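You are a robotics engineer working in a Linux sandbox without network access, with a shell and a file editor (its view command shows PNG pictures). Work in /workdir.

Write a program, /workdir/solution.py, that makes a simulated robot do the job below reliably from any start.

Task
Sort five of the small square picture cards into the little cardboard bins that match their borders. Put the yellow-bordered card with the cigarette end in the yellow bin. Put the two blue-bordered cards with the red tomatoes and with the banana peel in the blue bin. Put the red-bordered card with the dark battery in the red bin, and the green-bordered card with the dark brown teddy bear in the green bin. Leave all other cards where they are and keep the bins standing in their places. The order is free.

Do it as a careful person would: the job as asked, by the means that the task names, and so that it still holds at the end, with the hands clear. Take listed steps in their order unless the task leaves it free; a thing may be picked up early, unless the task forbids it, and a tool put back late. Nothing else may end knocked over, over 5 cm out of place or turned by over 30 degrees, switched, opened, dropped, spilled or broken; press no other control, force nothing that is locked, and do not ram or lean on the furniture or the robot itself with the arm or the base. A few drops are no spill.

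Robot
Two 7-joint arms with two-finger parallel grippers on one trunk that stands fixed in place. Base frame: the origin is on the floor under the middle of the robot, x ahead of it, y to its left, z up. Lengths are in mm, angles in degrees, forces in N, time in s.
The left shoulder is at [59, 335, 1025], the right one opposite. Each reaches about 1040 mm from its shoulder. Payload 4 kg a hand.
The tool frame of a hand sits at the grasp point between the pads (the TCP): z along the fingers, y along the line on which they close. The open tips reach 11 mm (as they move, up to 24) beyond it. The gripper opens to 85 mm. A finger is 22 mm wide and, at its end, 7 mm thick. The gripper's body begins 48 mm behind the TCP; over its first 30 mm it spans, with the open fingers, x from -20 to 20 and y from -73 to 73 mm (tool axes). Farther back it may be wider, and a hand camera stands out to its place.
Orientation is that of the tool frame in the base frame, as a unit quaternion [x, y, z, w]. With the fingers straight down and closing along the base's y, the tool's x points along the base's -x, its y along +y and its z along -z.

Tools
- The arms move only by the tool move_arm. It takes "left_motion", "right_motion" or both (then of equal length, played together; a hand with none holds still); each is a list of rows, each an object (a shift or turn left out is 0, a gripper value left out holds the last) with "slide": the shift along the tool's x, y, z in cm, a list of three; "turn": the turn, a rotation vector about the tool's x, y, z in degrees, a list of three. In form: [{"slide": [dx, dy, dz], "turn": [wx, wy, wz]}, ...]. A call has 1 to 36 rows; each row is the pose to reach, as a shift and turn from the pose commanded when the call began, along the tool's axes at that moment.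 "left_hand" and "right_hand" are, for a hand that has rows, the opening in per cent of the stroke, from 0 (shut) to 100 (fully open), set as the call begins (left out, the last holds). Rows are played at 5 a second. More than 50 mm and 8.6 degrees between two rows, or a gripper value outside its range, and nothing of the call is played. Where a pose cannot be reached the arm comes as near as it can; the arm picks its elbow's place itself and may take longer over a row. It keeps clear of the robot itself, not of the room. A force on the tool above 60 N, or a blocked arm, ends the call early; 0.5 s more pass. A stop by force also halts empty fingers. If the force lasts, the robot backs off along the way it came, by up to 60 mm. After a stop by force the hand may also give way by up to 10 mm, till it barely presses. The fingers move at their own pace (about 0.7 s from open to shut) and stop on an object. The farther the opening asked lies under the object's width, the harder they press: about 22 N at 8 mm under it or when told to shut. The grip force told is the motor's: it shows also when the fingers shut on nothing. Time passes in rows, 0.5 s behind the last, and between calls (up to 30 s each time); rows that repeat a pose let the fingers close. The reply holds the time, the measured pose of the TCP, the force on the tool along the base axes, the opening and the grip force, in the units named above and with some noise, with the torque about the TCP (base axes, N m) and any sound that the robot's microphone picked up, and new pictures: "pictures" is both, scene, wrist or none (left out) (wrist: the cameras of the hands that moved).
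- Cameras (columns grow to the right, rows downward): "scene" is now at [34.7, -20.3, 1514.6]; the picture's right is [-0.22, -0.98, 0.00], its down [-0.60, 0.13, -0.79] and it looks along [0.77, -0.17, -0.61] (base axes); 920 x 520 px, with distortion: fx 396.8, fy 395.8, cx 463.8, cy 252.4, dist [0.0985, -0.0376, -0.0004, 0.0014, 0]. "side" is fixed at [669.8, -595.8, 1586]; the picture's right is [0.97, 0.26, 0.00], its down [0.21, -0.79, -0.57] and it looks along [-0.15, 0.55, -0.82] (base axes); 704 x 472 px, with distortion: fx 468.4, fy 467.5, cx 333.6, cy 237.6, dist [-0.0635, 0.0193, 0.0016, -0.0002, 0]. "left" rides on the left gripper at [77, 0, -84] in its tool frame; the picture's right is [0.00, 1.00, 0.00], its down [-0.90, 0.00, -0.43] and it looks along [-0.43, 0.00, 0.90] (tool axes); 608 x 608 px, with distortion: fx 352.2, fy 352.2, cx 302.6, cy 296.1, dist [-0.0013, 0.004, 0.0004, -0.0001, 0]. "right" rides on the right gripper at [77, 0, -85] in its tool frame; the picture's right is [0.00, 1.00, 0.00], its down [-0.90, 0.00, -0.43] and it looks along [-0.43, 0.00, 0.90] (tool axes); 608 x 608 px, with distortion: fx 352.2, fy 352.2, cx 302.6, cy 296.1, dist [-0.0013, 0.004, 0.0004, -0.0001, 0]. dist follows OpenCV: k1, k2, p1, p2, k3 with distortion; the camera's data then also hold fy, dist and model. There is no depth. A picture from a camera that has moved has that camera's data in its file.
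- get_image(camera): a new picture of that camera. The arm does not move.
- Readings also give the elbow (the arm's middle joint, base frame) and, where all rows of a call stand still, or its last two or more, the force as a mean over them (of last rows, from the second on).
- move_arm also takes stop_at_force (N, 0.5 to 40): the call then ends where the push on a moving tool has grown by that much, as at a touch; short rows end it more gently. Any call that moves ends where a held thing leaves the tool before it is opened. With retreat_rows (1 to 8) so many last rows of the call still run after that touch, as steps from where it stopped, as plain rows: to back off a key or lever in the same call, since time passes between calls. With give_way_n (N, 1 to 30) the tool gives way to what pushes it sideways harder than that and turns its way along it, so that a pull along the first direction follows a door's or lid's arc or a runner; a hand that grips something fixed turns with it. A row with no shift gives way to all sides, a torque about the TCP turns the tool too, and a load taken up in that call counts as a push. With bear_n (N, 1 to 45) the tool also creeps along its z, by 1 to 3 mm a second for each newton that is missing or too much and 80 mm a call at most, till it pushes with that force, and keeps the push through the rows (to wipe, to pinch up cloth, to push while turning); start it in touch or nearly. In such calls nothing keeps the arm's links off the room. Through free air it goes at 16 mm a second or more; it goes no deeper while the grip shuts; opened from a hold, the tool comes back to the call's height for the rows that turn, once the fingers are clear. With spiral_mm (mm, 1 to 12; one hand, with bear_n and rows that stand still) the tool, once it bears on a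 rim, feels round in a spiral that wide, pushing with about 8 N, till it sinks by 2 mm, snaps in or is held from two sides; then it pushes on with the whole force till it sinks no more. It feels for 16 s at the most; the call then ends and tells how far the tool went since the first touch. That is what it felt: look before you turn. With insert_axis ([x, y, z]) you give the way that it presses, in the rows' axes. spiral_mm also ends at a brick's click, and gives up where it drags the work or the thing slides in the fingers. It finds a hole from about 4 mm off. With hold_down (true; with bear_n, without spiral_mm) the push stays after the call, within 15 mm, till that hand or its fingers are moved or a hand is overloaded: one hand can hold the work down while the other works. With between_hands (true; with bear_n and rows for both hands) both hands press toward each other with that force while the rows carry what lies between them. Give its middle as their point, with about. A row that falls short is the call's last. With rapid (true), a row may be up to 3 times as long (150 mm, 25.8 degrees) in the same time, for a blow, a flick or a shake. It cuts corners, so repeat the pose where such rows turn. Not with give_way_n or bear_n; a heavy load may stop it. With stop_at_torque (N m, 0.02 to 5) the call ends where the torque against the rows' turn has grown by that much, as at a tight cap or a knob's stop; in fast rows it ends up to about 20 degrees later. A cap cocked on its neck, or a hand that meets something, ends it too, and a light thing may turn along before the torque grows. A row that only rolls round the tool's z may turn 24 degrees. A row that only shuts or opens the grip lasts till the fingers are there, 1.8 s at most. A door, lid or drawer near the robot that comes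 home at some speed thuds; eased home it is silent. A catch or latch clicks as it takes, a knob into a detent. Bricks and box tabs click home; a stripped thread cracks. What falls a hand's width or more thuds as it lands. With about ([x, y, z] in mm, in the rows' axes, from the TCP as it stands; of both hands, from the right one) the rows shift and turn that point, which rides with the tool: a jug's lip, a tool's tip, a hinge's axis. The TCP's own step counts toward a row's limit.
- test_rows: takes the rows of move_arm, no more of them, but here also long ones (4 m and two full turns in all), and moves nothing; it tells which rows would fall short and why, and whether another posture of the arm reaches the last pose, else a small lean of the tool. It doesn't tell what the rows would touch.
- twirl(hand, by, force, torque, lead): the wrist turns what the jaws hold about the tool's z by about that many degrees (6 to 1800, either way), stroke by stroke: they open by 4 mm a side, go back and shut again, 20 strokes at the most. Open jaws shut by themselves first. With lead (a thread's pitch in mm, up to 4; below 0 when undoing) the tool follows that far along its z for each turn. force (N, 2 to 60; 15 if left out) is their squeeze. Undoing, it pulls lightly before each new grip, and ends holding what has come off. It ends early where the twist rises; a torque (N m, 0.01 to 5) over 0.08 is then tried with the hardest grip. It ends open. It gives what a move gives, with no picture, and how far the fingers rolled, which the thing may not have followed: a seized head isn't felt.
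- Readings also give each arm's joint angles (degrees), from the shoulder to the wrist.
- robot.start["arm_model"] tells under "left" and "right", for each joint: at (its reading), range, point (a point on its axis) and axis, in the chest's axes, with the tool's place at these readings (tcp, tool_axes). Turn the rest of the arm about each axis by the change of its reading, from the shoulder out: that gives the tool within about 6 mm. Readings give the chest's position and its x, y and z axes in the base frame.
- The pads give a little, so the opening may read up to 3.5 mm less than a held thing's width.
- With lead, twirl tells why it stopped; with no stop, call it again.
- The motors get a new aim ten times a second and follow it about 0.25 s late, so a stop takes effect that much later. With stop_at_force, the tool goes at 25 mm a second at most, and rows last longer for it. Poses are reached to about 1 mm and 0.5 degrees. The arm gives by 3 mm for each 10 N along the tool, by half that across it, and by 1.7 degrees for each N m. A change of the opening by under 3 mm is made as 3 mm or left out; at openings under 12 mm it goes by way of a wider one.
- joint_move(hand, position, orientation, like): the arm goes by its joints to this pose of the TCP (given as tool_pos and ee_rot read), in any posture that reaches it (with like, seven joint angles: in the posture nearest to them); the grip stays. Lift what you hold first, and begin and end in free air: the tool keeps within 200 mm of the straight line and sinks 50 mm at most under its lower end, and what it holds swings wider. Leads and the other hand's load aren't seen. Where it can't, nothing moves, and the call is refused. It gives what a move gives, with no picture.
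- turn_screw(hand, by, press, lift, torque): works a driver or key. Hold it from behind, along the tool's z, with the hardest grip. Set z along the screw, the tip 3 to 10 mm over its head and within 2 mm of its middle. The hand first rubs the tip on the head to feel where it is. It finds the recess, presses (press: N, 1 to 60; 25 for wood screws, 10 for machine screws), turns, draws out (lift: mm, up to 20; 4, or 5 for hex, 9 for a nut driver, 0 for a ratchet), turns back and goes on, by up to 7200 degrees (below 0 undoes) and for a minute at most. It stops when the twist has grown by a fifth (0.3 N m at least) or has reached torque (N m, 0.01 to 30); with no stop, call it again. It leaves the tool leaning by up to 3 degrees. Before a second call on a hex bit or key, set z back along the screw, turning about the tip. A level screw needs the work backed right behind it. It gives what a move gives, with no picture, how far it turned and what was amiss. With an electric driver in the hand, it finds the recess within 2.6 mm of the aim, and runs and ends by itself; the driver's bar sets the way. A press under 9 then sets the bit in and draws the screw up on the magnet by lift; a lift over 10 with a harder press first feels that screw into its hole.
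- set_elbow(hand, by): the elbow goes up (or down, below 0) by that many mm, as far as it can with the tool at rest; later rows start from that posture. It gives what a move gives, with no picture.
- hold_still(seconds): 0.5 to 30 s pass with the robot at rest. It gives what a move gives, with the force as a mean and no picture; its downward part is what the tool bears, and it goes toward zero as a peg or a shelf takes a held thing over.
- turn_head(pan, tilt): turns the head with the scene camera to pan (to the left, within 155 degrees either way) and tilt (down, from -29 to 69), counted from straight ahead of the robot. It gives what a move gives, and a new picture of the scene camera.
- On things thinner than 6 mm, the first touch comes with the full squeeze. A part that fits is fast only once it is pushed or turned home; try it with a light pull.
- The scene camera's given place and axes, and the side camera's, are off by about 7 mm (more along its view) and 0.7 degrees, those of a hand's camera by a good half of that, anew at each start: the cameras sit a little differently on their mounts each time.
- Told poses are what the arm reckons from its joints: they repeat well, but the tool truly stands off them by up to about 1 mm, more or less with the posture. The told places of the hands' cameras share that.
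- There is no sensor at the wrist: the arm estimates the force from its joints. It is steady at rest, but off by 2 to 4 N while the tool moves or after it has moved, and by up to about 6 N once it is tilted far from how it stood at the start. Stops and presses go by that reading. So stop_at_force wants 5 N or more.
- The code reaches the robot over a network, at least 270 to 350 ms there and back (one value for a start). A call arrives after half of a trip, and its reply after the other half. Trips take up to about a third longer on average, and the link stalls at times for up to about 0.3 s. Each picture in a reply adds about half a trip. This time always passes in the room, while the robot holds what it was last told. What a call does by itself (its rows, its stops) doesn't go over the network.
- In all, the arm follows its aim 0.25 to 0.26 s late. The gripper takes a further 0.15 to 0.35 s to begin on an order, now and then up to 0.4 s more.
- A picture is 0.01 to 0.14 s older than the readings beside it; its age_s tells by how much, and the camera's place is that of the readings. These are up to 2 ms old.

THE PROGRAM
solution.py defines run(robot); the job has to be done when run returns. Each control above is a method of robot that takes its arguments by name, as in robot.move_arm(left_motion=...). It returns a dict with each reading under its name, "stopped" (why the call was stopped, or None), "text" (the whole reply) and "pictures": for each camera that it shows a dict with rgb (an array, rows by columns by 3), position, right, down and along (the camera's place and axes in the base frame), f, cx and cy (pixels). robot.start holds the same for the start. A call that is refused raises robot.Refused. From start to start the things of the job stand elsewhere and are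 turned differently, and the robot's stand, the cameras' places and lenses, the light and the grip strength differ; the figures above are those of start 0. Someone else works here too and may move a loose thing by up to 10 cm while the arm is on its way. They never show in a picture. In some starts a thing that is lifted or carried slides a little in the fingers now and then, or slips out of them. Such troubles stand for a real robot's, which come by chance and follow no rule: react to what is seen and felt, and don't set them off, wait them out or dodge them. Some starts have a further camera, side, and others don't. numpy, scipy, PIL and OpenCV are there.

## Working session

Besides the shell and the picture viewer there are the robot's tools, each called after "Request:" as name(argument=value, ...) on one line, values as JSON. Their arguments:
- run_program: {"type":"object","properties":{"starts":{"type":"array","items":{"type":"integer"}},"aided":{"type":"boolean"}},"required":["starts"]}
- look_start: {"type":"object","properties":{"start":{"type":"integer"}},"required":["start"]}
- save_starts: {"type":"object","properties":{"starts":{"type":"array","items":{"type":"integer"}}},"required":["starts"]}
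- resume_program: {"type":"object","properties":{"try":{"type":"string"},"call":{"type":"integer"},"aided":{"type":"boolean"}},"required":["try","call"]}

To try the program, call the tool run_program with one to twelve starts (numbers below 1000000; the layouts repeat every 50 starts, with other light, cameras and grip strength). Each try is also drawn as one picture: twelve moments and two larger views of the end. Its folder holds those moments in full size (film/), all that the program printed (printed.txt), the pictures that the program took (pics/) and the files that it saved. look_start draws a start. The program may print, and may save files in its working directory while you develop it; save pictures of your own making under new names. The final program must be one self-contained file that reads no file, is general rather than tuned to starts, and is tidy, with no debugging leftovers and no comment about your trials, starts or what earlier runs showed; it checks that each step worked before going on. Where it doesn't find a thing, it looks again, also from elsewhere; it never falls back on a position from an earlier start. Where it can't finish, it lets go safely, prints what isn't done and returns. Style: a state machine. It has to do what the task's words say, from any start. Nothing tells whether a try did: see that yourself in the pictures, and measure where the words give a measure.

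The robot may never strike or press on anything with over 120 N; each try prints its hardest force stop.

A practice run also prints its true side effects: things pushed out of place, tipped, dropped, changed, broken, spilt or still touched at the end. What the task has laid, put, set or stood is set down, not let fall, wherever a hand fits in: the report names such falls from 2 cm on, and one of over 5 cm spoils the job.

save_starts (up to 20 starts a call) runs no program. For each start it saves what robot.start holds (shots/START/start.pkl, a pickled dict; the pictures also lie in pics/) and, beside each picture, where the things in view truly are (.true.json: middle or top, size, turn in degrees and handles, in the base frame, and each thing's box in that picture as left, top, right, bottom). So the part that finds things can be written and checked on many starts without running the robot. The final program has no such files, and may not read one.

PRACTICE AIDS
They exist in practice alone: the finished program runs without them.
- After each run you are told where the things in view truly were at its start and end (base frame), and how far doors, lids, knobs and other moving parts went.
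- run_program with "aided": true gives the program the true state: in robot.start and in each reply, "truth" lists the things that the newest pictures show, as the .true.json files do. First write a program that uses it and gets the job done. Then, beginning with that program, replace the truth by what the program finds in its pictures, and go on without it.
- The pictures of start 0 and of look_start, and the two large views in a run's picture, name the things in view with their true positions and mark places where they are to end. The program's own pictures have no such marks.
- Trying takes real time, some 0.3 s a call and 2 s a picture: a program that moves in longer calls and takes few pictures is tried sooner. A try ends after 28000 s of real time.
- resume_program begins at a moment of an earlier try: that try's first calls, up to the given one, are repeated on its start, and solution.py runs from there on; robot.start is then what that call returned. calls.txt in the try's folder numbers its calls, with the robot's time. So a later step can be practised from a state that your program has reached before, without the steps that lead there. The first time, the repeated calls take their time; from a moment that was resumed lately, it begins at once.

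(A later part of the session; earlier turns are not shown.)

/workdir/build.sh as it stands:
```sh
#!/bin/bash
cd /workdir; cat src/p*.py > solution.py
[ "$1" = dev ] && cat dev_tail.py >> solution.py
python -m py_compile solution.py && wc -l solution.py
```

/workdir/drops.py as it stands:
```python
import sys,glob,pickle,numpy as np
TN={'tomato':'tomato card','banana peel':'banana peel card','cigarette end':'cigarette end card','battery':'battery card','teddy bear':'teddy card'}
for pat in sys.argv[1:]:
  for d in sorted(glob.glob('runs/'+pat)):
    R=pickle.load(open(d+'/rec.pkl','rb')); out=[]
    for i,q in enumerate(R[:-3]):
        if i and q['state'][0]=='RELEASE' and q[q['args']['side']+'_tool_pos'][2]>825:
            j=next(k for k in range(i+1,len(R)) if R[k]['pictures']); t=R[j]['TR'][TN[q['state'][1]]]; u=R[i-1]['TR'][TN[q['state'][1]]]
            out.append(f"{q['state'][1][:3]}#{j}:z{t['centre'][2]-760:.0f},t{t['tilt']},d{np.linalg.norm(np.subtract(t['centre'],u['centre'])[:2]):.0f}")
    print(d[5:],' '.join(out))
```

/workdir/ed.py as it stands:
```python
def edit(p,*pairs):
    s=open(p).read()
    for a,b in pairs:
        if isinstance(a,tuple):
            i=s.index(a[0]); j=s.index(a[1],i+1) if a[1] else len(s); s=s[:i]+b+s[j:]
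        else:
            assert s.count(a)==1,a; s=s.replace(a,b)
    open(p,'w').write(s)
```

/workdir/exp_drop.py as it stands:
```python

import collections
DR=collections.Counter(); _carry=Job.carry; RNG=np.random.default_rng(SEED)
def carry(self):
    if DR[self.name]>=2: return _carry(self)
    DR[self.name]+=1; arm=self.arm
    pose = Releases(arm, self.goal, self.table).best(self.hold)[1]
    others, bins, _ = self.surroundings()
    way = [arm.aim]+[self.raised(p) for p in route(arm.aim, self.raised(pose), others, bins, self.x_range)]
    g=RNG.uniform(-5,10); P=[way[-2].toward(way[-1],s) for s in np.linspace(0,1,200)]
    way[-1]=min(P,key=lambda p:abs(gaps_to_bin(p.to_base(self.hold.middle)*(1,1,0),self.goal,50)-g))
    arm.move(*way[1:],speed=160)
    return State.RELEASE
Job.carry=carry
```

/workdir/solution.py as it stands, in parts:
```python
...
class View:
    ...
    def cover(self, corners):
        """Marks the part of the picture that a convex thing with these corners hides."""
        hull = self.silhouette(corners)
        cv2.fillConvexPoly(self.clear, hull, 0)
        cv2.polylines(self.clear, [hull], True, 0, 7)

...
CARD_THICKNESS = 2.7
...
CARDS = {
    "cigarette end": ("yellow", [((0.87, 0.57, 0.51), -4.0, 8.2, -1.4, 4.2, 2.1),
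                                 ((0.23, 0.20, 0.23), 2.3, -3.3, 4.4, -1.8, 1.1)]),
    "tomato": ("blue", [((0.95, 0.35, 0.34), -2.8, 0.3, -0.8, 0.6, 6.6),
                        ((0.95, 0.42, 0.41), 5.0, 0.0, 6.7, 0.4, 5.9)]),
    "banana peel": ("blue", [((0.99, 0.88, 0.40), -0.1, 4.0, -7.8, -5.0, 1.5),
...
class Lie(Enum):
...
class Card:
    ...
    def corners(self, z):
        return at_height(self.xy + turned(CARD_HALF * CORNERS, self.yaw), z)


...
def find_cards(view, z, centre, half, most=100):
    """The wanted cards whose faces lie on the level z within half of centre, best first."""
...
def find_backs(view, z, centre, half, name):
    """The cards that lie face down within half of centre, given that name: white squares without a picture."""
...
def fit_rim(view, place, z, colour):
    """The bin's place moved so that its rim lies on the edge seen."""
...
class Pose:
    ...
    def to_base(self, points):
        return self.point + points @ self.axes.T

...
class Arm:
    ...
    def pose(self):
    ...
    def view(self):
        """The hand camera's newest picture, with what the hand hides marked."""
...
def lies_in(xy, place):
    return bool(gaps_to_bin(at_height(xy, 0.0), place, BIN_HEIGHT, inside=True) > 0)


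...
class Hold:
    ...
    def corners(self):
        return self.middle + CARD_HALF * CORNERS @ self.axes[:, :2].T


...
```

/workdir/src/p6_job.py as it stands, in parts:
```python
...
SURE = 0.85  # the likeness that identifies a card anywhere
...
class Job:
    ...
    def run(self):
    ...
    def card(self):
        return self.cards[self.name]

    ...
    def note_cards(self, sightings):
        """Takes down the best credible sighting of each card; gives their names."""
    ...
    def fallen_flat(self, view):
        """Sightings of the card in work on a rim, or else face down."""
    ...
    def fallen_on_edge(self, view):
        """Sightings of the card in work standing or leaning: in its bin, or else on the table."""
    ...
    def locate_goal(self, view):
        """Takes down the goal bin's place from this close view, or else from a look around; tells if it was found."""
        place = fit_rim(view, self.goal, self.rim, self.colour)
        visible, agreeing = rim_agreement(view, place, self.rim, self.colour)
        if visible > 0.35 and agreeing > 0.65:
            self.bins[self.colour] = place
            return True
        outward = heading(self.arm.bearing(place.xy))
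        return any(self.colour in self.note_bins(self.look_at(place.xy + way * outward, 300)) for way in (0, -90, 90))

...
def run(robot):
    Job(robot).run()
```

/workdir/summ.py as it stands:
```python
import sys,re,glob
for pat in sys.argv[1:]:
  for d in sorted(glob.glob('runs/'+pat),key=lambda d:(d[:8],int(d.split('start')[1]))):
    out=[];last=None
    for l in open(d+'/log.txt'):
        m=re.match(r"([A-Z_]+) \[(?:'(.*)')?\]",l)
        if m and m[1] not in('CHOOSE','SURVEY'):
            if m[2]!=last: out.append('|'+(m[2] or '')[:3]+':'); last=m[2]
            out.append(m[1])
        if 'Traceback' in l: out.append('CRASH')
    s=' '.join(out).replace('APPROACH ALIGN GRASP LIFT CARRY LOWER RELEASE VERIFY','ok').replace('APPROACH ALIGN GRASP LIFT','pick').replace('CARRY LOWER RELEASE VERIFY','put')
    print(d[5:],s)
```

```bash
cd /workdir && python - <<'EOF'
from ed import edit
edit('src/p6_job.py',
("        place = fit_rim(view, self.goal, self.rim, self.colour)\n","        view.cover(self.arm.pose.to_base(self.hold.corners()))\n        place = fit_rim(view, self.goal, self.rim, self.colour)\n"),
("agreeing > 0.65","agreeing > 0.78"))
EOF
./build.sh && sed -n '/^# ---- The job/,$p' solution.py
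```

```text
1459 solution.py
# ---- The job ----

SURE = 0.85  # the likeness that identifies a card anywhere
PLAUSIBLE = 0.7  # the same for a card that is expected at a bin
CONFIRMED = 0.6  # the same for a second look at a card already identified
MOST_ATTEMPTS = 12
MOST_ENTRIES = 5
MOST_MISHAPS = 20
CARRY_CLEARANCE = 16.0


class State(Enum):
    SURVEY = auto()
    CHOOSE = auto()
    SEARCH = auto()
    APPROACH = auto()
    NUDGE = auto()
    DRAG = auto()
    ALIGN = auto()
    GRASP = auto()
    LIFT = auto()
    CARRY = auto()
    LOWER = auto()
    RELEASE = auto()
    SET_DOWN = auto()
    VERIFY = auto()
    RECOVER = auto()
    FINISH = auto()
    DONE = auto()


class Job:
    """The state machine: each state is the method of its name, and returns the next state."""

    def __init__(self, robot):
        self.robot = robot
        self.arms = [Arm(robot, side) for side in ("left", "right")]
        self.arm = self.arms[1]
        self.table, self.touches, self.x_range = None, [], None
        self.cards, self.bins, self.missing = {}, {}, set()
        self.todo, self.handled, self.sorted, self.sightings = list(CARDS), set(), set(), []
        self.attempts = dict.fromkeys(CARDS, 0)
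        self.failed = {name: [] for name in CARDS}
        self.plan = self.hold = self.release_pose = None
        self.entries = self.mishaps = 0

    def run(self):
        state = State.SURVEY
        while state is not State.DONE:
            try:
                state = self.step(state)
            except (Interrupted, self.robot.Refused) as trouble:
                print(f"{state.name} was cut short: {trouble}")
                self.mishaps += 1
                state = State.RECOVER if self.mishaps < MOST_MISHAPS else State.FINISH
        for name, (colour, _) in CARDS.items():
            if name not in self.sorted:
                print(f"Not done: the {name} card was not seen in the {colour} bin.")

    def step(self, state):
        return getattr(self, state.name.lower())()

    # What is known

    @property
    def name(self):
        return self.todo[0]

    @property
    def card(self):
        return self.cards[self.name]

    @property
    def others(self):
        return [card for name, card in self.cards.items() if name != self.name]

    @property
    def colour(self):
        return CARDS[self.name][0]

    @property
    def goal(self):
        return self.bins[self.colour]

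    @property
    def rim(self):
        return self.table + BIN_HEIGHT

    @property
    def face(self):
        return self.table + CARD_THICKNESS

    def surroundings(self, sightings=()):
        """What the hand has to keep clear of near the card in work: the other cards, the bins and the table."""
        others = [card for card in self.others if card.name not in self.sorted]
        others += [card for card in sightings if np.linalg.norm(card.xy - self.card.xy) > 28]
        return others, list(self.bins.values()), self.table

    def note_bins(self, view):
        """Takes down the bins in this view; gives their colours."""
        seen = {colour: find_bin(view, self.rim, colour) for colour in BORDER_RGB}
        seen = {colour: place for colour, place in seen.items() if place}
        self.bins.update(seen)
        self.missing -= set(seen)
        return set(seen)

    def credible(self, card):
        """Whether to trust a sighting. Bins shade, tint and hide cards, so less will do for one expected at a bin."""
        expected = card.name in self.cards and np.linalg.norm(card.xy - self.cards[card.name].xy) < 110
        gap = min(gap_to_bin(card.xy, place) for place in self.bins.values())
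        return card.likeness > (PLAUSIBLE if expected and gap < 32 else SURE)

    def note_cards(self, sightings):
        """Takes down the best credible sighting of each card; gives their names."""
        seen = {card.name: card for card in sorted(filter(self.credible, sightings), key=lambda card: card.likeness)}
        for name, card in seen.items():
            goal = self.bins.get(CARDS[name][0])
            if goal and lies_in(card.xy, goal):
                self.sorted.add(name)
            if name in self.cards and np.linalg.norm(card.xy - self.cards[name].xy) > 20:
                self.failed[name].clear()
        self.cards.update(seen)
        self.missing -= set(seen)
        return set(seen)

    def note_scene(self, views, level):
        """Takes down the bins and the cards in these views, if there are bins on that level; tells if there are."""
        self.table, self.bins, self.missing = level - CARD_THICKNESS / 2, {}, set(CARDS) | set(BORDER_RGB)
        for view in views:
            self.note_bins(view)
        if len(self.bins) < 2:
            return False
        self.note_cards([card for view in views for card in find_cards(view, self.face, view.position[:2], 300)])
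        xs = [thing.xy[0] for thing in [*self.cards.values(), *self.bins.values()]]
        self.x_range = (min(xs) - 15, max(xs) + 60)
        return True

    def fallen_flat(self, view):
        """Sightings of the card in work on a rim, or else face down."""
        xy, high = self.card.xy, self.rim + CARD_THICKNESS
        on_rim = [replace(card, lie=Lie.ON_RIM)
                  for card in find_cards(view, high, xy, 50, 5) + find_backs(view, high, xy, 50, self.name)
                  if card.name == self.name and card.likeness > SURE]
        taken = [card.xy for card in self.others if card.lie is not Lie.FACE_UP]
        return on_rim or [back for back in find_backs(view, self.face, xy, 100, self.name)
                          if all(np.linalg.norm(back.xy - other) > 12 for other in taken)]

    def fallen_on_edge(self, view):
        """Sightings of the card in work standing or leaning: in its bin, or else on the table."""
        xy, top = self.card.xy, self.table + 25
        for card in self.others:
            if card in self.sightings or not lies_in(xy, self.goal):  # else it may lie under the card in work
                view.cover(card.corners(self.face))
        inside = find_upended(view, top, self.goal.rim(self.rim, inset=3), self.name, 6)
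        if inside and gap_to_bin(xy, self.goal) < 25:
            return inside
        for place in self.bins.values():
            view.cover(np.array([place.rim(self.table), place.rim(self.rim)]))
        return [card for card in find_upended(view, top, at_height(xy + 110 * CORNERS, top), self.name, 2)
                if np.linalg.norm(card.xy - xy) < 60]

    def spot(self, view):
        """Takes down what this view shows round the card in work; tells whether the card itself is there."""
        self.note_bins(view)
        self.sightings = find_cards(view, self.face, self.card.xy, 140, 25)
        if self.name in self.note_cards(self.sightings):
            return True
        finders = (self.fallen_flat, self.fallen_on_edge) if self.name in self.handled else ()
        return any(self.note_cards(find(view)) for find in finders)

    def check_grip(self):
        if not self.arm.holds_something:
            raise Interrupted("the fingers are empty")

    def check_hold(self, view):
        """Takes down how the card sits in the fingers; tells whether it has kept its seat."""
        self.check_grip()
        before, pose = self.hold, self.arm.pose
        self.hold = measure_hold(view.in_frame(pose.point, pose.axes), before, self.name)
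        return np.linalg.norm(self.hold.corners() - before.corners(), axis=1).max() < 2.5

    def forget_hold(self):
        self.card.xy, self.hold = self.arm.pose.to_base(self.hold.middle)[:2], None

    # Moves

    def raised(self, pose):
        """The pose, lifted if need be so that the hand and its card pass over the bins."""
        points = gripper_points(GRIP_OPENING)
        if self.hold:
            points = np.concatenate([points, self.hold.corners()])
        return pose.shifted(UP * max(0.0, self.rim + CARRY_CLEARANCE - pose.to_base(points)[:, 2].min()))

    def rise(self):
        clear = self.raised(self.arm.aim)
        if clear.point[2] - self.arm.aim.point[2] > 4:
            self.arm.move(clear, speed=80)

    def use(self, arm):
        """Makes this the working arm, with the other one out of its way."""
        if arm is not self.arm:
            self.rise()
            self.arm.park()
            self.arm = arm

    def nearest_arm(self, xy):
        """The arm whose shoulder is nearest, with a bonus for the working one."""
        return min(self.arms, key=lambda arm: np.linalg.norm(xy - arm.shoulder[:2]) - 60 * (arm is self.arm))

    def look_at(self, xy, height, opening=None):
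        self.rise()
        pose = self.raised(self.arm.viewpoint(at_height(xy, self.table), height))
        return self.arm.move(pose, opening=opening, look=True)

    def carry_over(self, pose):
        """Takes the held card round the bins to over this pose; gives the view from there."""
        self.rise()
        others, bins, _ = self.surroundings()
        way = route(self.arm.aim, self.raised(pose), others, bins, self.x_range)
        return self.arm.move(*map(self.raised, way), speed=160, look=True)

    def locate_goal(self, view):
        """Takes down the goal bin's place from this close view, or else from a look around; tells if it was found."""
        view.cover(self.arm.pose.to_base(self.hold.corners()))
        place = fit_rim(view, self.goal, self.rim, self.colour)
        visible, agreeing = rim_agreement(view, place, self.rim, self.colour)
        if visible > 0.35 and agreeing > 0.78:
            self.bins[self.colour] = place
            return True
        outward = heading(self.arm.bearing(place.xy))
        return any(self.colour in self.note_bins(self.look_at(place.xy + way * outward, 300)) for way in (0, -90, 90))

    def grasp_failed(self):
        self.failed[self.name].append(self.plan.key)
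        return State.VERIFY

    # States

    def survey(self):
        """Two pictures from each hand give the cameras' true places, the table's height, the bins and the cards."""
        for arm in self.arms:
            arm.unwind()
        for x in (730.0, 620.0, 820.0):
            pairs = []
            for arm in self.arms:
                stations = [arm.viewpoint(np.array([x, arm.sign * y, arm.shoulder[2]]), 190) for y in (120, 380)]
                pairs.append([arm.move(station, look=True) for station in stations])
                arm.calibrate(pairs[-1])
            if any(self.note_scene(sum(pairs, []), level) for level in levels(pairs)):
                self.arms[0].park()
                return State.CHOOSE
        print("No table with bins was found.")
        return State.DONE

    def choose(self):
        """Takes the next card, and the arm that suits it. A card that gives trouble waits for the others."""
        self.plan = None
        self.todo = [name for name in self.todo if name not in self.sorted and self.attempts[name] < MOST_ATTEMPTS]
        self.todo.sort(key=lambda name: self.attempts[name] // 4)
        if not self.todo:
            return State.FINISH
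        self.attempts[self.name] += 1
        if {self.name, self.colour} & self.missing:
            return State.SEARCH
        self.plan = plan_grasp(self.arms, self.card, self.goal, self.failed[self.name], *self.surroundings())
        self.use(self.plan.arm if self.plan else self.nearest_arm(self.card.xy))
        return State.APPROACH

    def search(self):
        """Looks for a missing card or bin all over the table, near its last place first."""
        wanted = {self.name, self.colour} & self.missing
        last = [thing.xy for key, thing in {**self.cards, **self.bins}.items() if key in wanted]
        spots = [place.xy for place in self.bins.values()]
        spots += [np.array(xy, float) for xy in product((590, 750, 910), (-420, -140, 140, 420))]
        spots.sort(key=lambda xy: np.linalg.norm(xy - last[0]) if last else -self.arm.sign * xy[1])
        for xy in spots:
            self.use(self.nearest_arm(xy))
            view = self.look_at(xy, 340)
            self.note_bins(view)
            self.note_cards(find_cards(view, self.face, xy, 220, 50))
            if not wanted & self.missing:
                return State.CHOOSE
        self.attempts[self.name] += MOST_ATTEMPTS // 2
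        return State.CHOOSE

    def approach(self):
        """Looks at the card and what stands round it from straight above, and settles how to take it."""
        expected = self.card.xy
        if not self.spot(self.look_at(expected, 280, opening=APPROACH_OPENING)):
            return State.VERIFY
        if np.linalg.norm(self.card.xy - expected) > 25 or self.name in self.sorted:
            return State.CHOOSE
        card, arms = self.card, sorted(self.arms, key=lambda arm: arm is not self.arm)
        others, bins, table = self.surroundings(self.sightings)
        if card.lie is Lie.ON_RIM:
            self.plan, state = plan_tip(arms, card, self.goal, bins, table), State.NUDGE
        elif card.lie is Lie.ON_EDGE:
            self.plan, state = plan_topple(arms, card, bins, table), State.NUDGE
        else:
            for arm in arms:
                self.plan = plan_grasp([arm], card, self.goal, self.failed[self.name], others, bins, table)
                if self.plan:
                    return State.ALIGN
            self.plan, state = plan_drag(arms, card, others, bins, table), State.DRAG
        if self.plan:
            return state
        self.attempts[self.name] += MOST_ATTEMPTS // 2
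        return State.CHOOSE

    def nudge(self):
        """Gives the card a light push with the shut fingers, so that it comes to lie flat."""
        arm, pose = self.plan.arm, self.plan.pose
        self.use(arm)
        arm.move(self.raised(pose), opening=0)
        if not arm.feel(pose, speed=25):
            arm.feel(pose.shifted(self.plan.stroke), speed=10)
        return State.VERIFY

    def drag(self):
        """Draws the card clear of what hems it in, under the shut finger tips."""
        arm, pose = self.plan.arm, self.plan.pose
        self.use(arm)
        arm.move(self.raised(pose), opening=0)
        if not arm.feel(pose.shifted(8 * UP), speed=25) and arm.feel(pose.shifted(-12 * UP), speed=10):
            pressed = arm.aim.shifted(-2 * UP)
            arm.move(pressed, pressed.shifted(self.plan.stroke), speed=20)
        return State.VERIFY

    def align(self):
        """Brings the open fingers just over the card, and corrects the grasp by a close picture."""
        arm, pose, card = self.plan.arm, self.plan.pose, self.card
        self.use(arm)
        arm.move(self.raised(pose), opening=APPROACH_OPENING)
        if arm.feel(pose.shifted(ALIGN_HEIGHT * UP), speed=25, look=True):
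            return self.grasp_failed()
        if card.lie is Lie.FACE_DOWN:
            seen = find_backs(arm.view(), self.face, card.xy, 10, card.name)
        else:
            seen = [each for each in find_cards(arm.view(), self.face, card.xy, 10, 3)
                    if each.name == card.name and each.likeness > CONFIRMED]
        if not seen:
            return self.grasp_failed() if self.plan.card_in_view else State.GRASP
        self.cards[self.name] = seen[0]
        if not near(card, self.card, np.pi / 2):
            return self.grasp_failed()
        self.plan.pose = pose.following(card, self.card)
        return State.GRASP

    def grasp(self):
        """Sets the finger tips on the table beside the card and closes them gently."""
        arm, pose = self.arm, self.plan.pose
        touched = arm.feel(pose.shifted(8 * UP), pose.shifted(-12 * UP), speed=10)
        ground = arm.pose.to_base(gripper_points(APPROACH_OPENING))[:, 2].min()
        if not touched or ground > self.table + 7:
            return self.grasp_failed()
        self.plan.pose = arm.pose
        self.handled.add(self.name)
        arm.set_fingers(GRIP_OPENING)
        if not arm.holds_something or abs(arm.opening - 2 * CARD_HALF) > 1.6:
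            arm.set_fingers(APPROACH_OPENING)
            return self.grasp_failed()
        self.touches.append(ground)
        self.table = min(self.touches)
        self.hold, self.entries = hold_from(arm.pose, self.card.xy, ground), 0
        return State.LIFT

    def lift(self):
        """Raises the card over the rims and sees how it sits."""
        self.check_hold(self.arm.move(self.raised(self.arm.aim), speed=80, look=True))
        return State.CARRY

    def carry(self):
        """Takes the card to over its bin, and corrects the way in by a close picture."""
        self.entries += 1
        place = self.goal
        pose = Releases(self.arm, place, self.table).best(self.hold)[1]
        if pose is None or self.entries > MOST_ENTRIES:
            return State.SET_DOWN
        view = self.carry_over(pose)
        seated = self.check_hold(view)
        if not self.locate_goal(view):
            self.missing.add(self.colour)
            return State.SET_DOWN
        self.release_pose = pose.following(place, self.goal)
        return State.LOWER if seated and near(place, self.goal, 2 * np.pi) else State.CARRY

    def lower(self):
        """Goes down into the bin as far as the hand fits."""
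        arm, pose, above = self.arm, self.release_pose, self.raised(self.release_pose)
        if np.linalg.norm(above.point - arm.aim.point) > 10:
            arm.move(above)
        arm.feel(above, pose, speed=25)
        self.check_grip()
        return State.RELEASE if arm.pose.point[2] < pose.point[2] + 5 else State.CARRY

    def release(self):
        """Opens the fingers no wider than there is room for in a bin."""
        self.forget_hold()
        self.arm.set_fingers(RELEASE_OPENING)
        return State.VERIFY

    def set_down(self):
        """Lays the card back where it came from."""
        self.carry_over(self.plan.pose)
        self.arm.feel(self.plan.pose.shifted(2 * UP), speed=20)
        self.forget_hold()
        self.arm.set_fingers(APPROACH_OPENING)
        return self.grasp_failed()

    def verify(self):
        """Looks where the card is now, in its bin or elsewhere: from straight above, and then from round about."""
        self.missing.add(self.name)
        for aside in [(0, 0), *(55 * CORNERS)]:
            if self.spot(self.look_at(self.card.xy + aside, 280)):
                break
        return State.CHOOSE

    def recover(self):
        """Goes on after a move that was cut short."""
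        if self.x_range is None:
            return State.SURVEY
        if self.hold and self.arm.holds_something:
            return State.SET_DOWN
        if self.hold:
            print(f"The {self.name} card slipped out of the fingers.")
            return State.RELEASE
        self.rise()
        self.arm.park()
        self.arm.unwind()
        return self.grasp_failed() if isinstance(self.plan, Grasp) else State.CHOOSE

    def finish(self):
        """Lays down what may still be held, and takes the hand away."""
        arm = self.arm
        with suppress(Interrupted, self.robot.Refused):
            if self.hold:
                arm.feel(arm.aim.shifted((self.table - arm.aim.point[2]) * UP), speed=20)
                self.release()
            if self.bins:
                self.rise()
            arm.park()
        return State.DONE


def run(robot):
    Job(robot).run()
```

```bash
cd /workdir && python - <<'EOF'
from ed import edit
edit('src/p6_job.py',
("            if goal and lies_in(card.xy, goal):","            if goal and lies_in(card.xy, goal) and card.lie is not Lie.ON_RIM:"),
(("    def fallen_flat(self","    def fallen_on_edge"),'''    def fallen_on_rim(self, view):
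        """Sightings of the card in work lying on a bin's rim, either way up."""
        xy, z = self.card.xy, self.rim + CARD_THICKNESS
        cards = find_cards(view, z, xy, 50, 5) + find_backs(view, z, xy, 50, self.name)
        return [replace(card, lie=Lie.ON_RIM) for card in cards if card.name == self.name and card.likeness > SURE]

    def fallen_face_down(self, view):
        """Sightings of a card's back where no other card is known to show it."""
        taken = [card.xy for card in self.others if card.lie is not Lie.FACE_UP]
        return [back for back in find_backs(view, self.face, self.card.xy, 100, self.name)
                if all(np.linalg.norm(back.xy - xy) > 12 for xy in taken)]

'''),
(("        self.sightings = find_cards(view, self.face, self.card.xy, 140, 25)","    def check_grip"),
'''        self.sightings = find_cards(view, self.face, self.card.xy, 140, 25)
        if self.name not in self.handled:
            return self.name in self.note_cards(self.sightings)
        return (self.name in self.note_cards(self.sightings + self.fallen_on_rim(view))
                or self.name in self.note_cards(self.fallen_face_down(view))
                or self.name in self.note_cards(self.fallen_on_edge(view)))

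'''),
(("        self.table, self.touches, self.x_range = None, [], None","    def run(self)"),
'''        self.table, self.touches = None, []  # the table's height, and the heights at which the fingers met it
        self.x_range = None  # the strip of the table that cards may be carried over
        self.cards, self.bins = {}, {}  # as last seen, by name and by colour
        self.missing = set()  # the names and colours that have to be searched for
        self.sightings = []  # all the cards seen at the last look
        self.todo = list(CARDS)  # the first is the card in work
        self.handled, self.sorted = set(), set()
        self.attempts = dict.fromkeys(CARDS, 0)
        self.failed = {name: [] for name in CARDS}  # the keys of the grasps that didn't work
        self.plan = self.hold = self.release_pose = None
        self.entries = self.mishaps = 0  # how often the held card was brought to its bin; moves cut short

'''))
EOF
./build.sh && echo "SEED=3" >> solution.py && cat exp_drop.py dev_tail.py >> solution.py
```

```text
1466 solution.py
```

Request:
run_program(starts=[136,137,138,126,128], aided=true)

```text
start 136: the program ran to its end; ended at 383 s after 118 calls; force stops 0; side effects: none; picture: runs/019_start136/film.png
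truly, at the start (base frame, mm): cigarette end card middle [664.0, -9.0, 761.0], turned 143.0 degrees; yellow other-waste bin middle [604.0, 110.0, 785.0], turned -178.0 degrees; tomato card middle [627.0, 246.0, 761.0], turned 81.0 degrees; blue kitchen waste bin middle [750.0, 270.0, 785.0], turned -67.0 degrees; battery card middle [858.0, -246.0, 761.0], turned -21.0 degrees; red hazardous waste bin middle [747.0, -283.0, 785.0], turned -49.0 degrees; teddy card middle [637.0, -144.0, 761.0], turned -30.0 degrees; green recycling bin middle [622.0, -263.0, 785.0], turned 143.0 degrees; banana peel card middle [637.0, 198.0, 761.0], turned 91.0 degrees
truly, at the end (base frame, mm): cigarette end card middle [598.0, 127.0, 763.0], turned -6.0 degrees; yellow other-waste bin middle [604.0, 110.0, 785.0], turned -178.0 degrees; tomato card middle [746.0, 270.0, 763.0], turned 31.0 degrees; blue kitchen waste bin middle [750.0, 270.0, 785.0], turned -67.0 degrees; battery card middle [742.0, -283.0, 763.0], turned -131.0 degrees; red hazardous waste bin middle [747.0, -283.0, 785.0], turned -49.0 degrees; teddy card middle [637.0, -254.0, 763.0], turned 39.0 degrees; green recycling bin middle [622.0, -263.0, 785.0], turned 143.0 degrees; banana peel card middle [716.0, 260.0, 782.0], turned 90.0 degrees
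calls 116 t 383.2

start 137: the program ran to its end; ended at 497 s after 158 calls; force stops 0; side effects: none; picture: runs/019_start137/film.png
truly, at the start (base frame, mm): cigarette end card middle [800.0, 225.0, 761.0], turned 160.0 degrees; yellow other-waste bin middle [812.0, 358.0, 785.0], turned 176.0 degrees; tomato card middle [680.0, 479.0, 761.0], turned 89.0 degrees; blue kitchen waste bin middle [716.0, 333.0, 785.0], turned 26.0 degrees; battery card middle [591.0, -123.0, 761.0], turned 96.0 degrees; red hazardous waste bin middle [679.0, 24.0, 785.0], turned -105.0 degrees; teddy card middle [611.0, -404.0, 761.0], turned -150.0 degrees; green recycling bin middle [712.0, -116.0, 785.0], turned -98.0 degrees; banana peel card middle [678.0, 108.0, 761.0], turned 37.0 degrees
truly, at the end (base frame, mm): cigarette end card middle [815.0, 340.0, 763.0], turned 165.0 degrees; yellow other-waste bin middle [812.0, 358.0, 785.0], turned 176.0 degrees; tomato card middle [704.0, 376.0, 777.0], turned 101.0 degrees; blue kitchen waste bin middle [716.0, 343.0, 785.0], turned 25.0 degrees; battery card middle [681.0, 28.0, 763.0], turned 177.0 degrees; red hazardous waste bin middle [679.0, 24.0, 785.0], turned -105.0 degrees; teddy card middle [708.0, -117.0, 763.0], turned 164.0 degrees; green recycling bin middle [712.0, -116.0, 785.0], turned -98.0 degrees; banana peel card middle [713.0, 342.0, 763.0], turned 115.0 degrees
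Not done: the tomato card was not seen in the blue bin.
calls 156 t 496.7

start 138: the program ran to its end; ended at 578 s after 172 calls; force stops 0; side effects: none; picture: runs/019_start138/film.png
truly, at the start (base frame, mm): cigarette end card middle [617.0, -106.0, 761.0], turned 52.0 degrees; yellow other-waste bin middle [718.0, 275.0, 785.0], turned 136.0 degrees; tomato card middle [579.0, 89.0, 761.0], turned 147.0 degrees; blue kitchen waste bin middle [784.0, 440.0, 785.0], turned -89.0 degrees; battery card middle [626.0, -205.0, 761.0], turned -55.0 degrees; red hazardous waste bin middle [765.0, 4.0, 785.0], turned -101.0 degrees; teddy card middle [765.0, -297.0, 761.0], turned 110.0 degrees; green recycling bin middle [718.0, -169.0, 785.0], turned 29.0 degrees; banana peel card middle [578.0, 311.0, 761.0], turned -107.0 degrees
truly, at the end (base frame, mm): cigarette end card middle [689.0, 250.0, 811.0], turned 108.0 degrees; yellow other-waste bin middle [714.0, 273.0, 785.0], turned 135.0 degrees; tomato card middle [779.0, 438.0, 763.0], turned -7.0 degrees; blue kitchen waste bin middle [784.0, 440.0, 785.0], turned -89.0 degrees; battery card middle [759.0, 4.0, 763.0], turned -11.0 degrees; red hazardous waste bin middle [765.0, 4.0, 785.0], turned -101.0 degrees; teddy card middle [726.0, -185.0, 763.0], turned -71.0 degrees; green recycling bin middle [718.0, -169.0, 785.0], turned 29.0 degrees; banana peel card middle [783.0, 439.0, 766.0], turned -7.0 degrees
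CARRY was cut short: stopped in row 9 (left hand): the held thing left the tool; the commanded pose is now the measured one
The tomato card slipped out of the fingers.
Not done: the cigarette end card was not seen in the yellow bin.
calls 170 t 577.5

start 126: the program ran to its end; ended at 416 s after 137 calls; force stops 0; side effects: none; picture: runs/019_start126/film.png
truly, at the start (base frame, mm): cigarette end card middle [753.0, -19.0, 761.0], turned -66.0 degrees; yellow other-waste bin middle [811.0, 161.0, 785.0], turned -15.0 degrees; tomato card middle [836.0, 59.0, 761.0], turned 114.0 degrees; blue kitchen waste bin middle [710.0, 325.0, 785.0], turned -73.0 degrees; battery card middle [805.0, -3.0, 761.0], turned 102.0 degrees; red hazardous waste bin middle [717.0, -222.0, 785.0], turned -43.0 degrees; teddy card middle [792.0, -381.0, 761.0], turned 176.0 degrees; green recycling bin middle [889.0, -175.0, 785.0], turned 50.0 degrees; banana peel card middle [812.0, 342.0, 761.0], turned -23.0 degrees
truly, at the end (base frame, mm): cigarette end card middle [814.0, 142.0, 763.0], turned -14.0 degrees; yellow other-waste bin middle [811.0, 161.0, 785.0], turned -15.0 degrees; tomato card middle [725.0, 334.0, 765.0], turned -176.0 degrees; blue kitchen waste bin middle [709.0, 325.0, 785.0], turned -72.0 degrees; battery card middle [732.0, -211.0, 763.0], turned -128.0 degrees; red hazardous waste bin middle [717.0, -222.0, 785.0], turned -43.0 degrees; teddy card middle [886.0, -176.0, 763.0], turned -138.0 degrees; green recycling bin middle [889.0, -175.0, 785.0], turned 50.0 degrees; banana peel card middle [700.0, 327.0, 763.0], turned -162.0 degrees
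calls 135 t 416.2

start 128: the program ran to its end; ended at 417 s after 120 calls; force stops 0; side effects: none; picture: runs/019_start128/film.png
truly, at the start (base frame, mm): cigarette end card middle [606.0, -169.0, 761.0], turned -23.0 degrees; yellow other-waste bin middle [689.0, -81.0, 785.0], turned -92.0 degrees; tomato card middle [785.0, 224.0, 761.0], turned -52.0 degrees; blue kitchen waste bin middle [772.0, 66.0, 785.0], turned -18.0 degrees; battery card middle [854.0, -244.0, 761.0], turned -58.0 degrees; red hazardous waste bin middle [836.0, -78.0, 785.0], turned 33.0 degrees; teddy card middle [712.0, -490.0, 761.0], turned -124.0 degrees; green recycling bin middle [813.0, -359.0, 785.0], turned -30.0 degrees; banana peel card middle [677.0, 39.0, 761.0], turned 134.0 degrees
truly, at the end (base frame, mm): cigarette end card middle [692.0, -78.0, 763.0], turned -81.0 degrees; yellow other-waste bin middle [689.0, -81.0, 785.0], turned -92.0 degrees; tomato card middle [769.0, 66.0, 763.0], turned 74.0 degrees; blue kitchen waste bin middle [772.0, 66.0, 785.0], turned -17.0 degrees; battery card middle [835.0, -80.0, 763.0], turned -57.0 degrees; red hazardous waste bin middle [836.0, -78.0, 785.0], turned 33.0 degrees; teddy card middle [798.0, -370.0, 763.0], turned 60.0 degrees; green recycling bin middle [813.0, -359.0, 785.0], turned -30.0 degrees; banana peel card middle [760.0, 55.0, 766.0], turned -21.0 degrees
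calls 118 t 417.1
```

```bash
cd /workdir && python summ.py '019_*'; python drops.py '019*'; awk '/^[A-Z_]+ \[/{p=($0~/cigarette/)} p' runs/019_start138/log.txt | grep -v '  bin ' | sed -n '34,110p' | cut -c1-165
```

```text
019_start126 |cig: pick CARRY RELEASE VERIFY |tom: pick CARRY RELEASE VERIFY APPROACH NUDGE VERIFY APPROACH NUDGE VERIFY APPROACH NUDGE VERIFY |ban: pick CARRY RELEASE VERIFY pick CARRY RELEASE VERIFY ok |bat: pick CARRY RELEASE VERIFY APPROACH NUDGE VERIFY |ted: pick CARRY RELEASE VERIFY pick CARRY RELEASE VERIFY ok |tom: pick CARRY RELEASE VERIFY APPROACH NUDGE VERIFY |: FINISH
019_start128 |cig: pick CARRY RELEASE VERIFY |tom: pick CARRY RELEASE VERIFY pick CARRY RELEASE VERIFY APPROACH DRAG VERIFY ok |ban: pick CARRY RELEASE VERIFY pick CARRY RELEASE VERIFY |bat: pick CARRY RELEASE VERIFY pick CARRY RELEASE VERIFY APPROACH DRAG VERIFY ok |ted: pick CARRY RELEASE VERIFY |: FINISH
019_start136 |cig: pick CARRY RELEASE VERIFY |tom: APPROACH ALIGN VERIFY pick CARRY RELEASE VERIFY pick CARRY RELEASE VERIFY ok |ban: pick CARRY RELEASE VERIFY pick CARRY RELEASE VERIFY APPROACH NUDGE VERIFY |bat: pick CARRY RELEASE VERIFY pick CARRY RELEASE VERIFY ok |ted: pick CARRY RELEASE VERIFY |: FINISH
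019_start137 |cig: pick CARRY RELEASE VERIFY |tom: pick CARRY RELEASE VERIFY APPROACH NUDGE VERIFY APPROACH NUDGE VERIFY SEARCH |ban: pick CARRY RELEASE VERIFY pick CARRY RELEASE VERIFY pick CARRY LOWER CARRY LOWER CARRY LOWER put |bat: pick CARRY RELEASE VERIFY |ted: pick CARRY RELEASE VERIFY pick CARRY RELEASE VERIFY ok |tom: SEARCH |: FINISH
019_start138 |cig: pick CARRY RELEASE VERIFY APPROACH NUDGE VERIFY SEARCH |tom: pick CARRY RELEASE VERIFY pick CARRY RELEASE VERIFY pick CARRY RECOVER RELEASE VERIFY ok |ban: pick CARRY RELEASE VERIFY pick CARRY RELEASE VERIFY ok |bat: pick CARRY RELEASE VERIFY pick CARRY RELEASE VERIFY ok |ted: pick CARRY RELEASE VERIFY |cig: SEARCH |: FINISH
019_start126 cig#17:z3,t180,d26 tom#26:z51,t0,d5 ban#53:z1,t180,d34 ban#62:z1,t180,d0 bat#83:z51,t0,d4 ted#98:z1,t180,d28 ted#107:z1,t0,d28 tom#128:z51,t0,d0
019_start128 cig#16:z3,t180,d25 tom#26:z1,t180,d42 tom#35:z1,t0,d26 ban#62:z1,t180,d15 ban#71:z6,t180,d17 bat#81:z1,t180,d29 bat#90:z1,t0,d30
019_start136 cig#17:z3,t180,d33 tom#31:z1,t180,d33 tom#40:z1,t0,d31 ban#60:z1,t180,d33 ban#69:z51,t180,d0 bat#86:z1,t180,d28 bat#95:z1,t0,d34
019_start137 cig#17:z3,t180,d24 tom#26:z51,t0,d0 ban#69:z1,t180,d14 ban#78:z1,t0,d34 bat#108:z3,t180,d27 ted#117:z1,t180,d14 ted#126:z1,t0,d34
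019_start138 cig#17:z51,t0,d1 tom#54:z1,t180,d34 tom#63:z1,t0,d11 tom#72:z1,t180,d0 ban#92:z1,t180,d16 ban#101:z1,t0,d42 bat#122:z1,t180,d36 bat#131:z1,t0,d34 ted#151:z3,t180,d25
     hold [-7.0, 0.0, 23.1] 9.9 -> ([-6.0, 0.0, 23.2], 9.9) 0
CARRY ['cigarette end']
     route [[655.1, 215.1], [718.3, 276.3]]
      TRUTH cigarette end card [617.0, -106.0, 827.0] -> [685.0, 250.0, 827.0] 46.0 5
   #15 t69.1 l n15 [687.8, 246.8, 851.0] yaw -43 lean [3.5, -3.0] err [0.3, 0.6, -0.5] 0.5 op 29.9 24.2 F 2.7  
RELEASE ['cigarette end']
      TRUTH cigarette end card [685.0, 250.0, 827.0] -> [685.0, 251.0, 811.0] 46.0 0
   #16 t71.7 l n5 [688.0, 247.1, 850.8] yaw -44 lean [3.6, -3.1] err [0.1, 0.1, 0.2] 0.2 op 34.8 0.1 F 2.7  
VERIFY ['cigarette end']
   #17 t74.3 l n8 [629.4, 253.6, 944.9] yaw -7 lean [13.9, -1.8] err [-0.1, -0.2, 0.3] 0.1 op 34.8 0.1 F 1.5 PIC 
     cards [('tom', 0.98, [-0.2, 3.2])]
     cards [('cig', 0.98, [-0.6, 1.4])]
     backs []
CHOOSE ['cigarette end']
APPROACH ['cigarette end']
   #18 t77.1 l n2 [628.5, 255.6, 944.9] yaw -7 lean [13.9, -1.7] err [0.3, -0.9, 0.2] 0.2 op 38.9 0.0 F 1.6 PIC 
     cards [('tom', 0.98, [-1.0, 3.1])]
     cards [('cig', 0.98, [-1.1, 1.2])]
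     backs []
NUDGE ['cigarette end']
   #19 t79.6 l n4 [700.6, 258.9, 849.7] yaw -6 lean [0.0, 0.0] err [-0.2, 0.5, -0.1] 0.3 op 0.0 33.0 F 4.1  
   #20 t81.0 l n3 [700.6, 258.9, 841.8] yaw -6 lean [0.0, 0.0] err [0.6, 1.0, 0.7] 0.4 op 0.0 33.4 F 3.8  
      TRUTH cigarette end card [685.0, 251.0, 811.0] -> [689.0, 250.0, 811.0] 112.0 91
      TRUTH yellow other-waste bin [718.0, 275.0, 785.0] -> [714.0, 273.0, 785.0] 135.0 0
   #21 t84.3 l n12 [700.6, 258.9, 821.8] yaw -6 lean [0.0, 0.0] err [0.4, -0.2, -0.1] 0.3 op 0.0 33.9 F 3.0  
VERIFY ['cigarette end']
   #22 t85.7 l n3 [700.8, 258.8, 849.8] yaw -6 lean [-0.1, 0.1] err [0.1, -0.1, -0.2] 0.1 op 0.0 33.5 F 3.2  
   #23 t87.5 l n4 [628.0, 255.5, 944.9] yaw -7 lean [13.9, -1.7] err [-0.3, 0.6, 0.2] 0.4 op 0.0 33.0 F 1.9 PIC 
     cards [('tom', 0.98, [-0.8, 3.0]), ('ban', 0.98, [-1.1, 2.6])]
     cards []
     backs []
     backs []
   #24 t90.4 l n3 [682.9, 305.4, 944.9] yaw -2 lean [14.0, -0.5] err [-0.4, -0.3, -0.2] 0.3 op 0.0 33.1 F 2.7 PIC 
     cards [('tom', 0.98, [-1.1, 3.4])]
     cards []
     backs []
     backs []
   #25 t92.9 l n4 [683.4, 204.3, 944.9] yaw -11 lean [13.7, -2.7] err [0.0, -0.0, 0.1] 0.2 op 0.0 33.7 F 3.1 PIC 
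     cards [('tom', 0.99, [-0.7, 2.7])]
     cards []
     backs []
     backs []
     upended [([595.4, 303.4], 79, [-93.6, 53.4])]
   #26 t95.9 l n4 [573.7, 206.3, 944.9] yaw -13 lean [13.6, -3.2] err [-0.4, 0.3, 0.5] 0.5 op 0.0 33.5 F 3.1 PIC 
     cards [('ban', 0.99, [-1.1, 2.9]), ('tom', 0.98, [-1.1, 2.5])]
     cards []
     backs []
     backs []
   #27 t98.8 l n4 [572.9, 305.8, 944.9] yaw -2 lean [14.0, -0.6] err [-0.0, 0.0, -0.2] 0.4 op 0.0 33.5 F 1.8 PIC 
     cards [('ban', 0.98, [-1.4, 2.7]), ('tom', 0.98, [-1.3, 4.5]), ('ted', 0.54, [-80.5, 547.3])]
     cards []
     backs []
     backs []
   cpu 4.9
CHOOSE ['cigarette end']
SEARCH ['cigarette end']
   #28 t101.4 l n4 [657.1, 275.4, 1004.9] yaw -5 lean [13.9, -1.2] err [0.1, -1.0, -1.5] 0.3 op 0.0 33.4 F 1.0 PIC 
     cards [('tom', 0.99, [-0.7, 4.1])]
   #29 t104.4 l n5 [695.1, 151.3, 1004.9] yaw -15 lean [13.5, -3.7] err [0.5, -0.8, -0.7] 0.5 op 0.0 33.6 F 3.3 PIC 
     cards [('tom', 0.99, [-1.1, 3.2]), ('ban', 0.98, [-1.9, 4.9])]
   #30 t106.9 l n5 [536.1, 155.4, 1004.9] yaw -20 lean [13.2, -4.7] err [-0.2, 0.3, -0.1] 0.5 op 0.0 33.1 F 3.1 PIC 
     cards [('tom', 0.98, [-0.8, 3.6]), ('ban', 0.98, [-0.3, 4.7])]
   #31 t110.3 l n9 [695.1, 409.1, 1004.9] yaw 7 lean [13.9, 1.8] err [-0.4, 0.1, -0.2] 0.2 op 0.0 33.0 F 2.5 PIC 
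     cards [('ban', 0.98, [-2.3, 2.8])]
   #32 t112.9 l n5 [535.5, 407.0, 1004.9] yaw 10 lean [13.8, 2.3] err [-0.0, 0.1, 0.3] 0.3 op 0.0 33.3 F 1.8 PIC 
     cards [('ban', 0.98, [-2.3, 2.8])]
   #33 t115.7 l n6 [728.6, 430.0, 1004.9] yaw 9 lean [13.8, 2.1] err [0.1, 0.2, -0.9] 0.2 op 0.0 33.4 F 4.0 PIC 
     cards [('ban', 0.77, [-0.6, 2.1])]
   #34 t119.4 l n9 [836.7, 152.6, 996.6] yaw -13 lean [23.4, -5.2] err [0.6, 0.3, -0.9] 0.2 op 0.0 33.5 F 1.4 PIC 
     cards [('bat', 0.68, [298.3, 114.2])]
   #35 t122.5 l n6 [713.8, 26.1, 1004.9] yaw -25 lean [12.7, -5.8] err [0.4, -0.1, -0.7] 0.5 op 0.0 33.3 F 1.6 PIC 
     cards [('bat', 0.98, [0.1, 5.9]), ('ban', 0.59, [309.8, -471.1]), ('bat', 0.54, [295.4, 113.8]), ('ted', 0.5, [-5.1, 107.1])]
   #36 t126.4 l n12 [844.8, 409.4, 998.0] yaw 6 lean [21.9, 2.3] err [-0.0, 0.6, -0.4] 0.3 op 0.0 33.5 F 4.7 PIC 
     cards []
   #37 t130.6 l n11 [480.1, 500.1, 1074.9] yaw 0 lean [0.0, 0.0] err [0.3, 0.3, 0.0] 0.2 op 0.0 33.7 F 1.5  
   #38 t134.7 r n12 [699.4, -153.4, 995.3] yaw 15 lean [13.5, 3.7] err [0.8, -0.4, -0.6] 0.3 op 85.3 0.1 F 1.4 PIC 
     cards [('bat', 0.97, [-0.5, -0.3]), ('tom', 0.97, [0.3, 0.4]), ('ted', 0.96, [-0.1, -0.8]), ('ban', 0.69, [312.3, -476.3]), ('tom', 0.67, [321.1, -390.3]), ('ba
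```

```bash
cd /workdir && awk '/^[A-Z_]+ \[/{p=($0~/tomato/)} p' runs/019_start137/log.txt | grep -v '  bin ' | sed -n '18,75p' | cut -c1-165; echo; awk '/^[A-Z_]+ \[/{p=($0~/banana/)} p' runs/019_start136/log.txt | grep -v '  bin ' | tail -32 | cut -c1-165
```

```text
      TRUTH tomato card [680.0, 479.0, 828.0] -> [704.0, 377.0, 827.0] 107.0 5
   #24 t93.5 l n5 [708.4, 379.3, 850.9] yaw 17 lean [6.0, 0.5] err [0.3, -0.4, -1.2] 0.3 op 30.0 11.8 F 0.7  
RELEASE ['tomato']
      TRUTH tomato card [704.0, 377.0, 827.0] -> [704.0, 377.0, 811.0] 107.0 0
   #25 t95.7 l n5 [708.5, 379.1, 850.3] yaw 17 lean [5.9, 0.6] err [-0.0, 0.2, -0.8] 0.1 op 35.1 0.0 F 0.2  
VERIFY ['tomato']
   #26 t97.6 l n5 [652.6, 374.2, 942.4] yaw 4 lean [14.0, 1.0] err [-0.8, -1.0, 0.1] 0.1 op 35.1 0.1 F 1.9 PIC 
     cards [('tom', 0.54, [-1.0, -2.1])]
     cards [('tom', 0.98, [-0.3, 0.7])]
     backs []
CHOOSE ['tomato']
APPROACH ['tomato']
   #27 t99.7 l n2 [652.0, 374.8, 942.4] yaw 4 lean [14.0, 1.0] err [0.2, -0.3, -0.2] 0.1 op 39.1 0.0 F 0.9 PIC 
     cards [('tom', 0.58, [-1.4, -2.7])]
     cards [('tom', 0.98, [-0.1, 0.6])]
     backs []
NUDGE ['tomato']
   #28 t102.2 l n4 [705.6, 359.7, 849.4] yaw 3 lean [0.0, 0.0] err [0.2, -0.7, 0.2] 0.2 op 0.0 14.4 F 0.5  
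   #29 t103.7 l n3 [705.6, 359.7, 841.5] yaw 3 lean [0.0, 0.0] err [0.0, 0.2, -0.1] 0.2 op 0.0 14.6 F 1.0  
      TRUTH tomato card [704.0, 377.0, 811.0] -> [704.0, 375.0, 816.0] 120.0 45
      TRUTH blue kitchen waste bin [716.0, 333.0, 785.0] -> [716.0, 335.0, 786.0] 25.0 1
   #30 t106.4 l n11 [705.6, 359.7, 821.5] yaw 3 lean [0.0, 0.0] err [0.5, 0.0, 9.7] 0.3 op 0.0 15.2 F 1.5  stopped in row 9 (left hand): the force on the tool change
VERIFY ['tomato']
      TRUTH tomato card [704.0, 375.0, 816.0] -> [703.0, 378.0, 811.0] 116.0 0
   #31 t107.8 l n3 [706.1, 359.7, 849.4] yaw 2 lean [0.1, 0.0] err [-0.8, 0.6, -0.2] 0.1 op 0.0 15.0 F 2.0  
   #32 t109.6 l n4 [652.2, 374.7, 942.4] yaw 4 lean [14.0, 1.0] err [0.2, 0.5, 0.7] 0.4 op 0.0 14.6 F 1.5 PIC 
     cards [('tom', 0.58, [-1.2, -3.4])]
     cards [('tom', 0.98, [-0.1, 0.3])]
     backs []
CHOOSE ['tomato']
APPROACH ['tomato']
   #33 t112.2 l n2 [651.2, 375.4, 942.4] yaw 4 lean [14.0, 1.0] err [0.7, -0.3, 0.1] 0.2 op 38.8 0.0 F 1.9 PIC 
     cards [('tom', 0.58, [-0.9, -3.0])]
     cards [('tom', 0.98, [-0.1, 0.5])]
     backs []
NUDGE ['tomato']
   #34 t114.6 l n4 [705.4, 360.6, 849.4] yaw 3 lean [0.0, 0.0] err [-0.2, -0.0, -1.1] 0.3 op 0.0 16.0 F 2.4  
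   #35 t116.1 l n3 [705.4, 360.6, 841.5] yaw 3 lean [0.0, 0.0] err [-0.3, 0.3, 0.2] 0.2 op 0.0 16.1 F 1.6  
      TRUTH tomato card [703.0, 378.0, 811.0] -> [701.0, 374.0, 812.0] -177.0 88
      TRUTH blue kitchen waste bin [716.0, 336.0, 785.0] -> [715.0, 341.0, 785.0] 24.0 0
   #36 t119.3 l n12 [705.4, 360.6, 821.5] yaw 3 lean [0.0, 0.0] err [0.1, -0.0, -0.0] 0.2 op 0.0 16.3 F 0.5  
VERIFY ['tomato']
   #37 t120.7 l n3 [705.5, 360.6, 849.4] yaw 3 lean [-0.1, 0.1] err [-0.4, -0.0, -0.1] 0.1 op 0.0 16.2 F 0.7  
   #38 t122.3 l n4 [651.2, 375.5, 942.4] yaw 4 lean [14.0, 1.1] err [-0.6, 0.8, -0.1] 0.3 op 0.0 16.0 F 0.8 PIC 
     cards []
     cards []
     backs []
     backs []
     upended [([792.0, 312.6], 145, [91.0, -61.4])]
   #39 t125.0 l n3 [706.6, 426.8, 942.4] yaw 8 lean [13.8, 2.1] err [0.5, -0.5, -0.4] 0.4 op 0.0 15.8 F 1.5 PIC 
     cards [('ted', 0.55, [75.4, 773.5])]
     cards []
     backs []
     backs []
   #40 t127.7 l n4 [706.2, 324.9, 942.4] yaw -1 lean [14.0, -0.1] err [0.0, -0.5, -0.0] 0.2 op 0.0 16.3 F 2.3 PIC 
     cards []
     cards []
     backs []

   #69 t243.0 l n5 [651.7, 260.8, 937.6] yaw -7 lean [13.9, -1.6] err [0.4, 0.2, 0.2] 0.1 op 35.1 0.0 F 0.5 PIC 
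     cards [('tom', 0.9, [0.3, 1.7])]
     cards []
     backs [(0.89, [709.3, 256.5], 70, [1.3, 2.5])]
CHOOSE ['banana peel']
APPROACH ['banana peel']
   #70 t245.9 l n2 [651.3, 262.6, 937.6] yaw -6 lean [13.9, -1.6] err [0.5, -0.4, -0.2] 0.3 op 39.1 0.0 F 0.6 PIC 
     cards [('tom', 0.9, [0.1, 1.9])]
     cards [('tom', 0.52, [-5.5, 1.1])]
     backs [(0.87, [708.9, 256.1], 68, [0.9, 2.1])]
NUDGE ['banana peel']
   #71 t248.4 l n4 [725.9, 262.1, 849.7] yaw -6 lean [0.0, 0.0] err [-0.3, 0.0, -0.7] 0.2 op 0.0 18.5 F 0.8  
   #72 t249.8 l n3 [725.9, 262.1, 841.8] yaw -6 lean [0.0, 0.0] err [-0.2, 0.4, 0.2] 0.3 op 0.0 18.7 F 1.3  
      TRUTH banana peel card [708.0, 254.0, 811.0] -> [716.0, 260.0, 782.0] 90.0 110
   #73 t253.0 l n12 [725.9, 262.1, 821.8] yaw -6 lean [0.0, 0.0] err [0.2, 0.4, -0.4] 0.4 op 0.0 18.9 F 1.7  
VERIFY ['banana peel']
   #74 t254.4 l n3 [726.0, 262.3, 849.8] yaw -6 lean [-0.2, 0.0] err [0.2, -0.6, 0.7] 0.1 op 0.0 18.6 F 1.9  
   #75 t256.2 l n4 [650.9, 262.3, 937.6] yaw -6 lean [13.9, -1.6] err [-0.1, 0.1, 0.6] 0.3 op 0.0 18.7 F 1.3 PIC 
     cards [('tom', 0.95, [0.0, 1.7])]
     cards [('tom', 0.53, [-5.8, 0.8])]
     backs []
     backs []
   #76 t259.4 l n3 [705.6, 312.2, 937.6] yaw -2 lean [14.0, -0.4] err [-0.4, -0.3, 0.7] 0.3 op 0.0 18.9 F 1.0 PIC 
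     cards [('tom', 0.96, [0.0, 1.4])]
     cards []
     backs []
     backs []
     upended [([716.3, 262.6], 83, [0.3, 2.6])]
   cpu 1.6
CHOOSE ['banana peel']
   #77 t263.6 l n10 [480.0, 500.0, 1074.8] yaw 0 lean [0.0, 0.0] err [-1.0, -0.3, 0.5] 0.5 op 0.0 18.5 F 3.4  
   plan ('right', -1, 20, -4) 2.6 True
```

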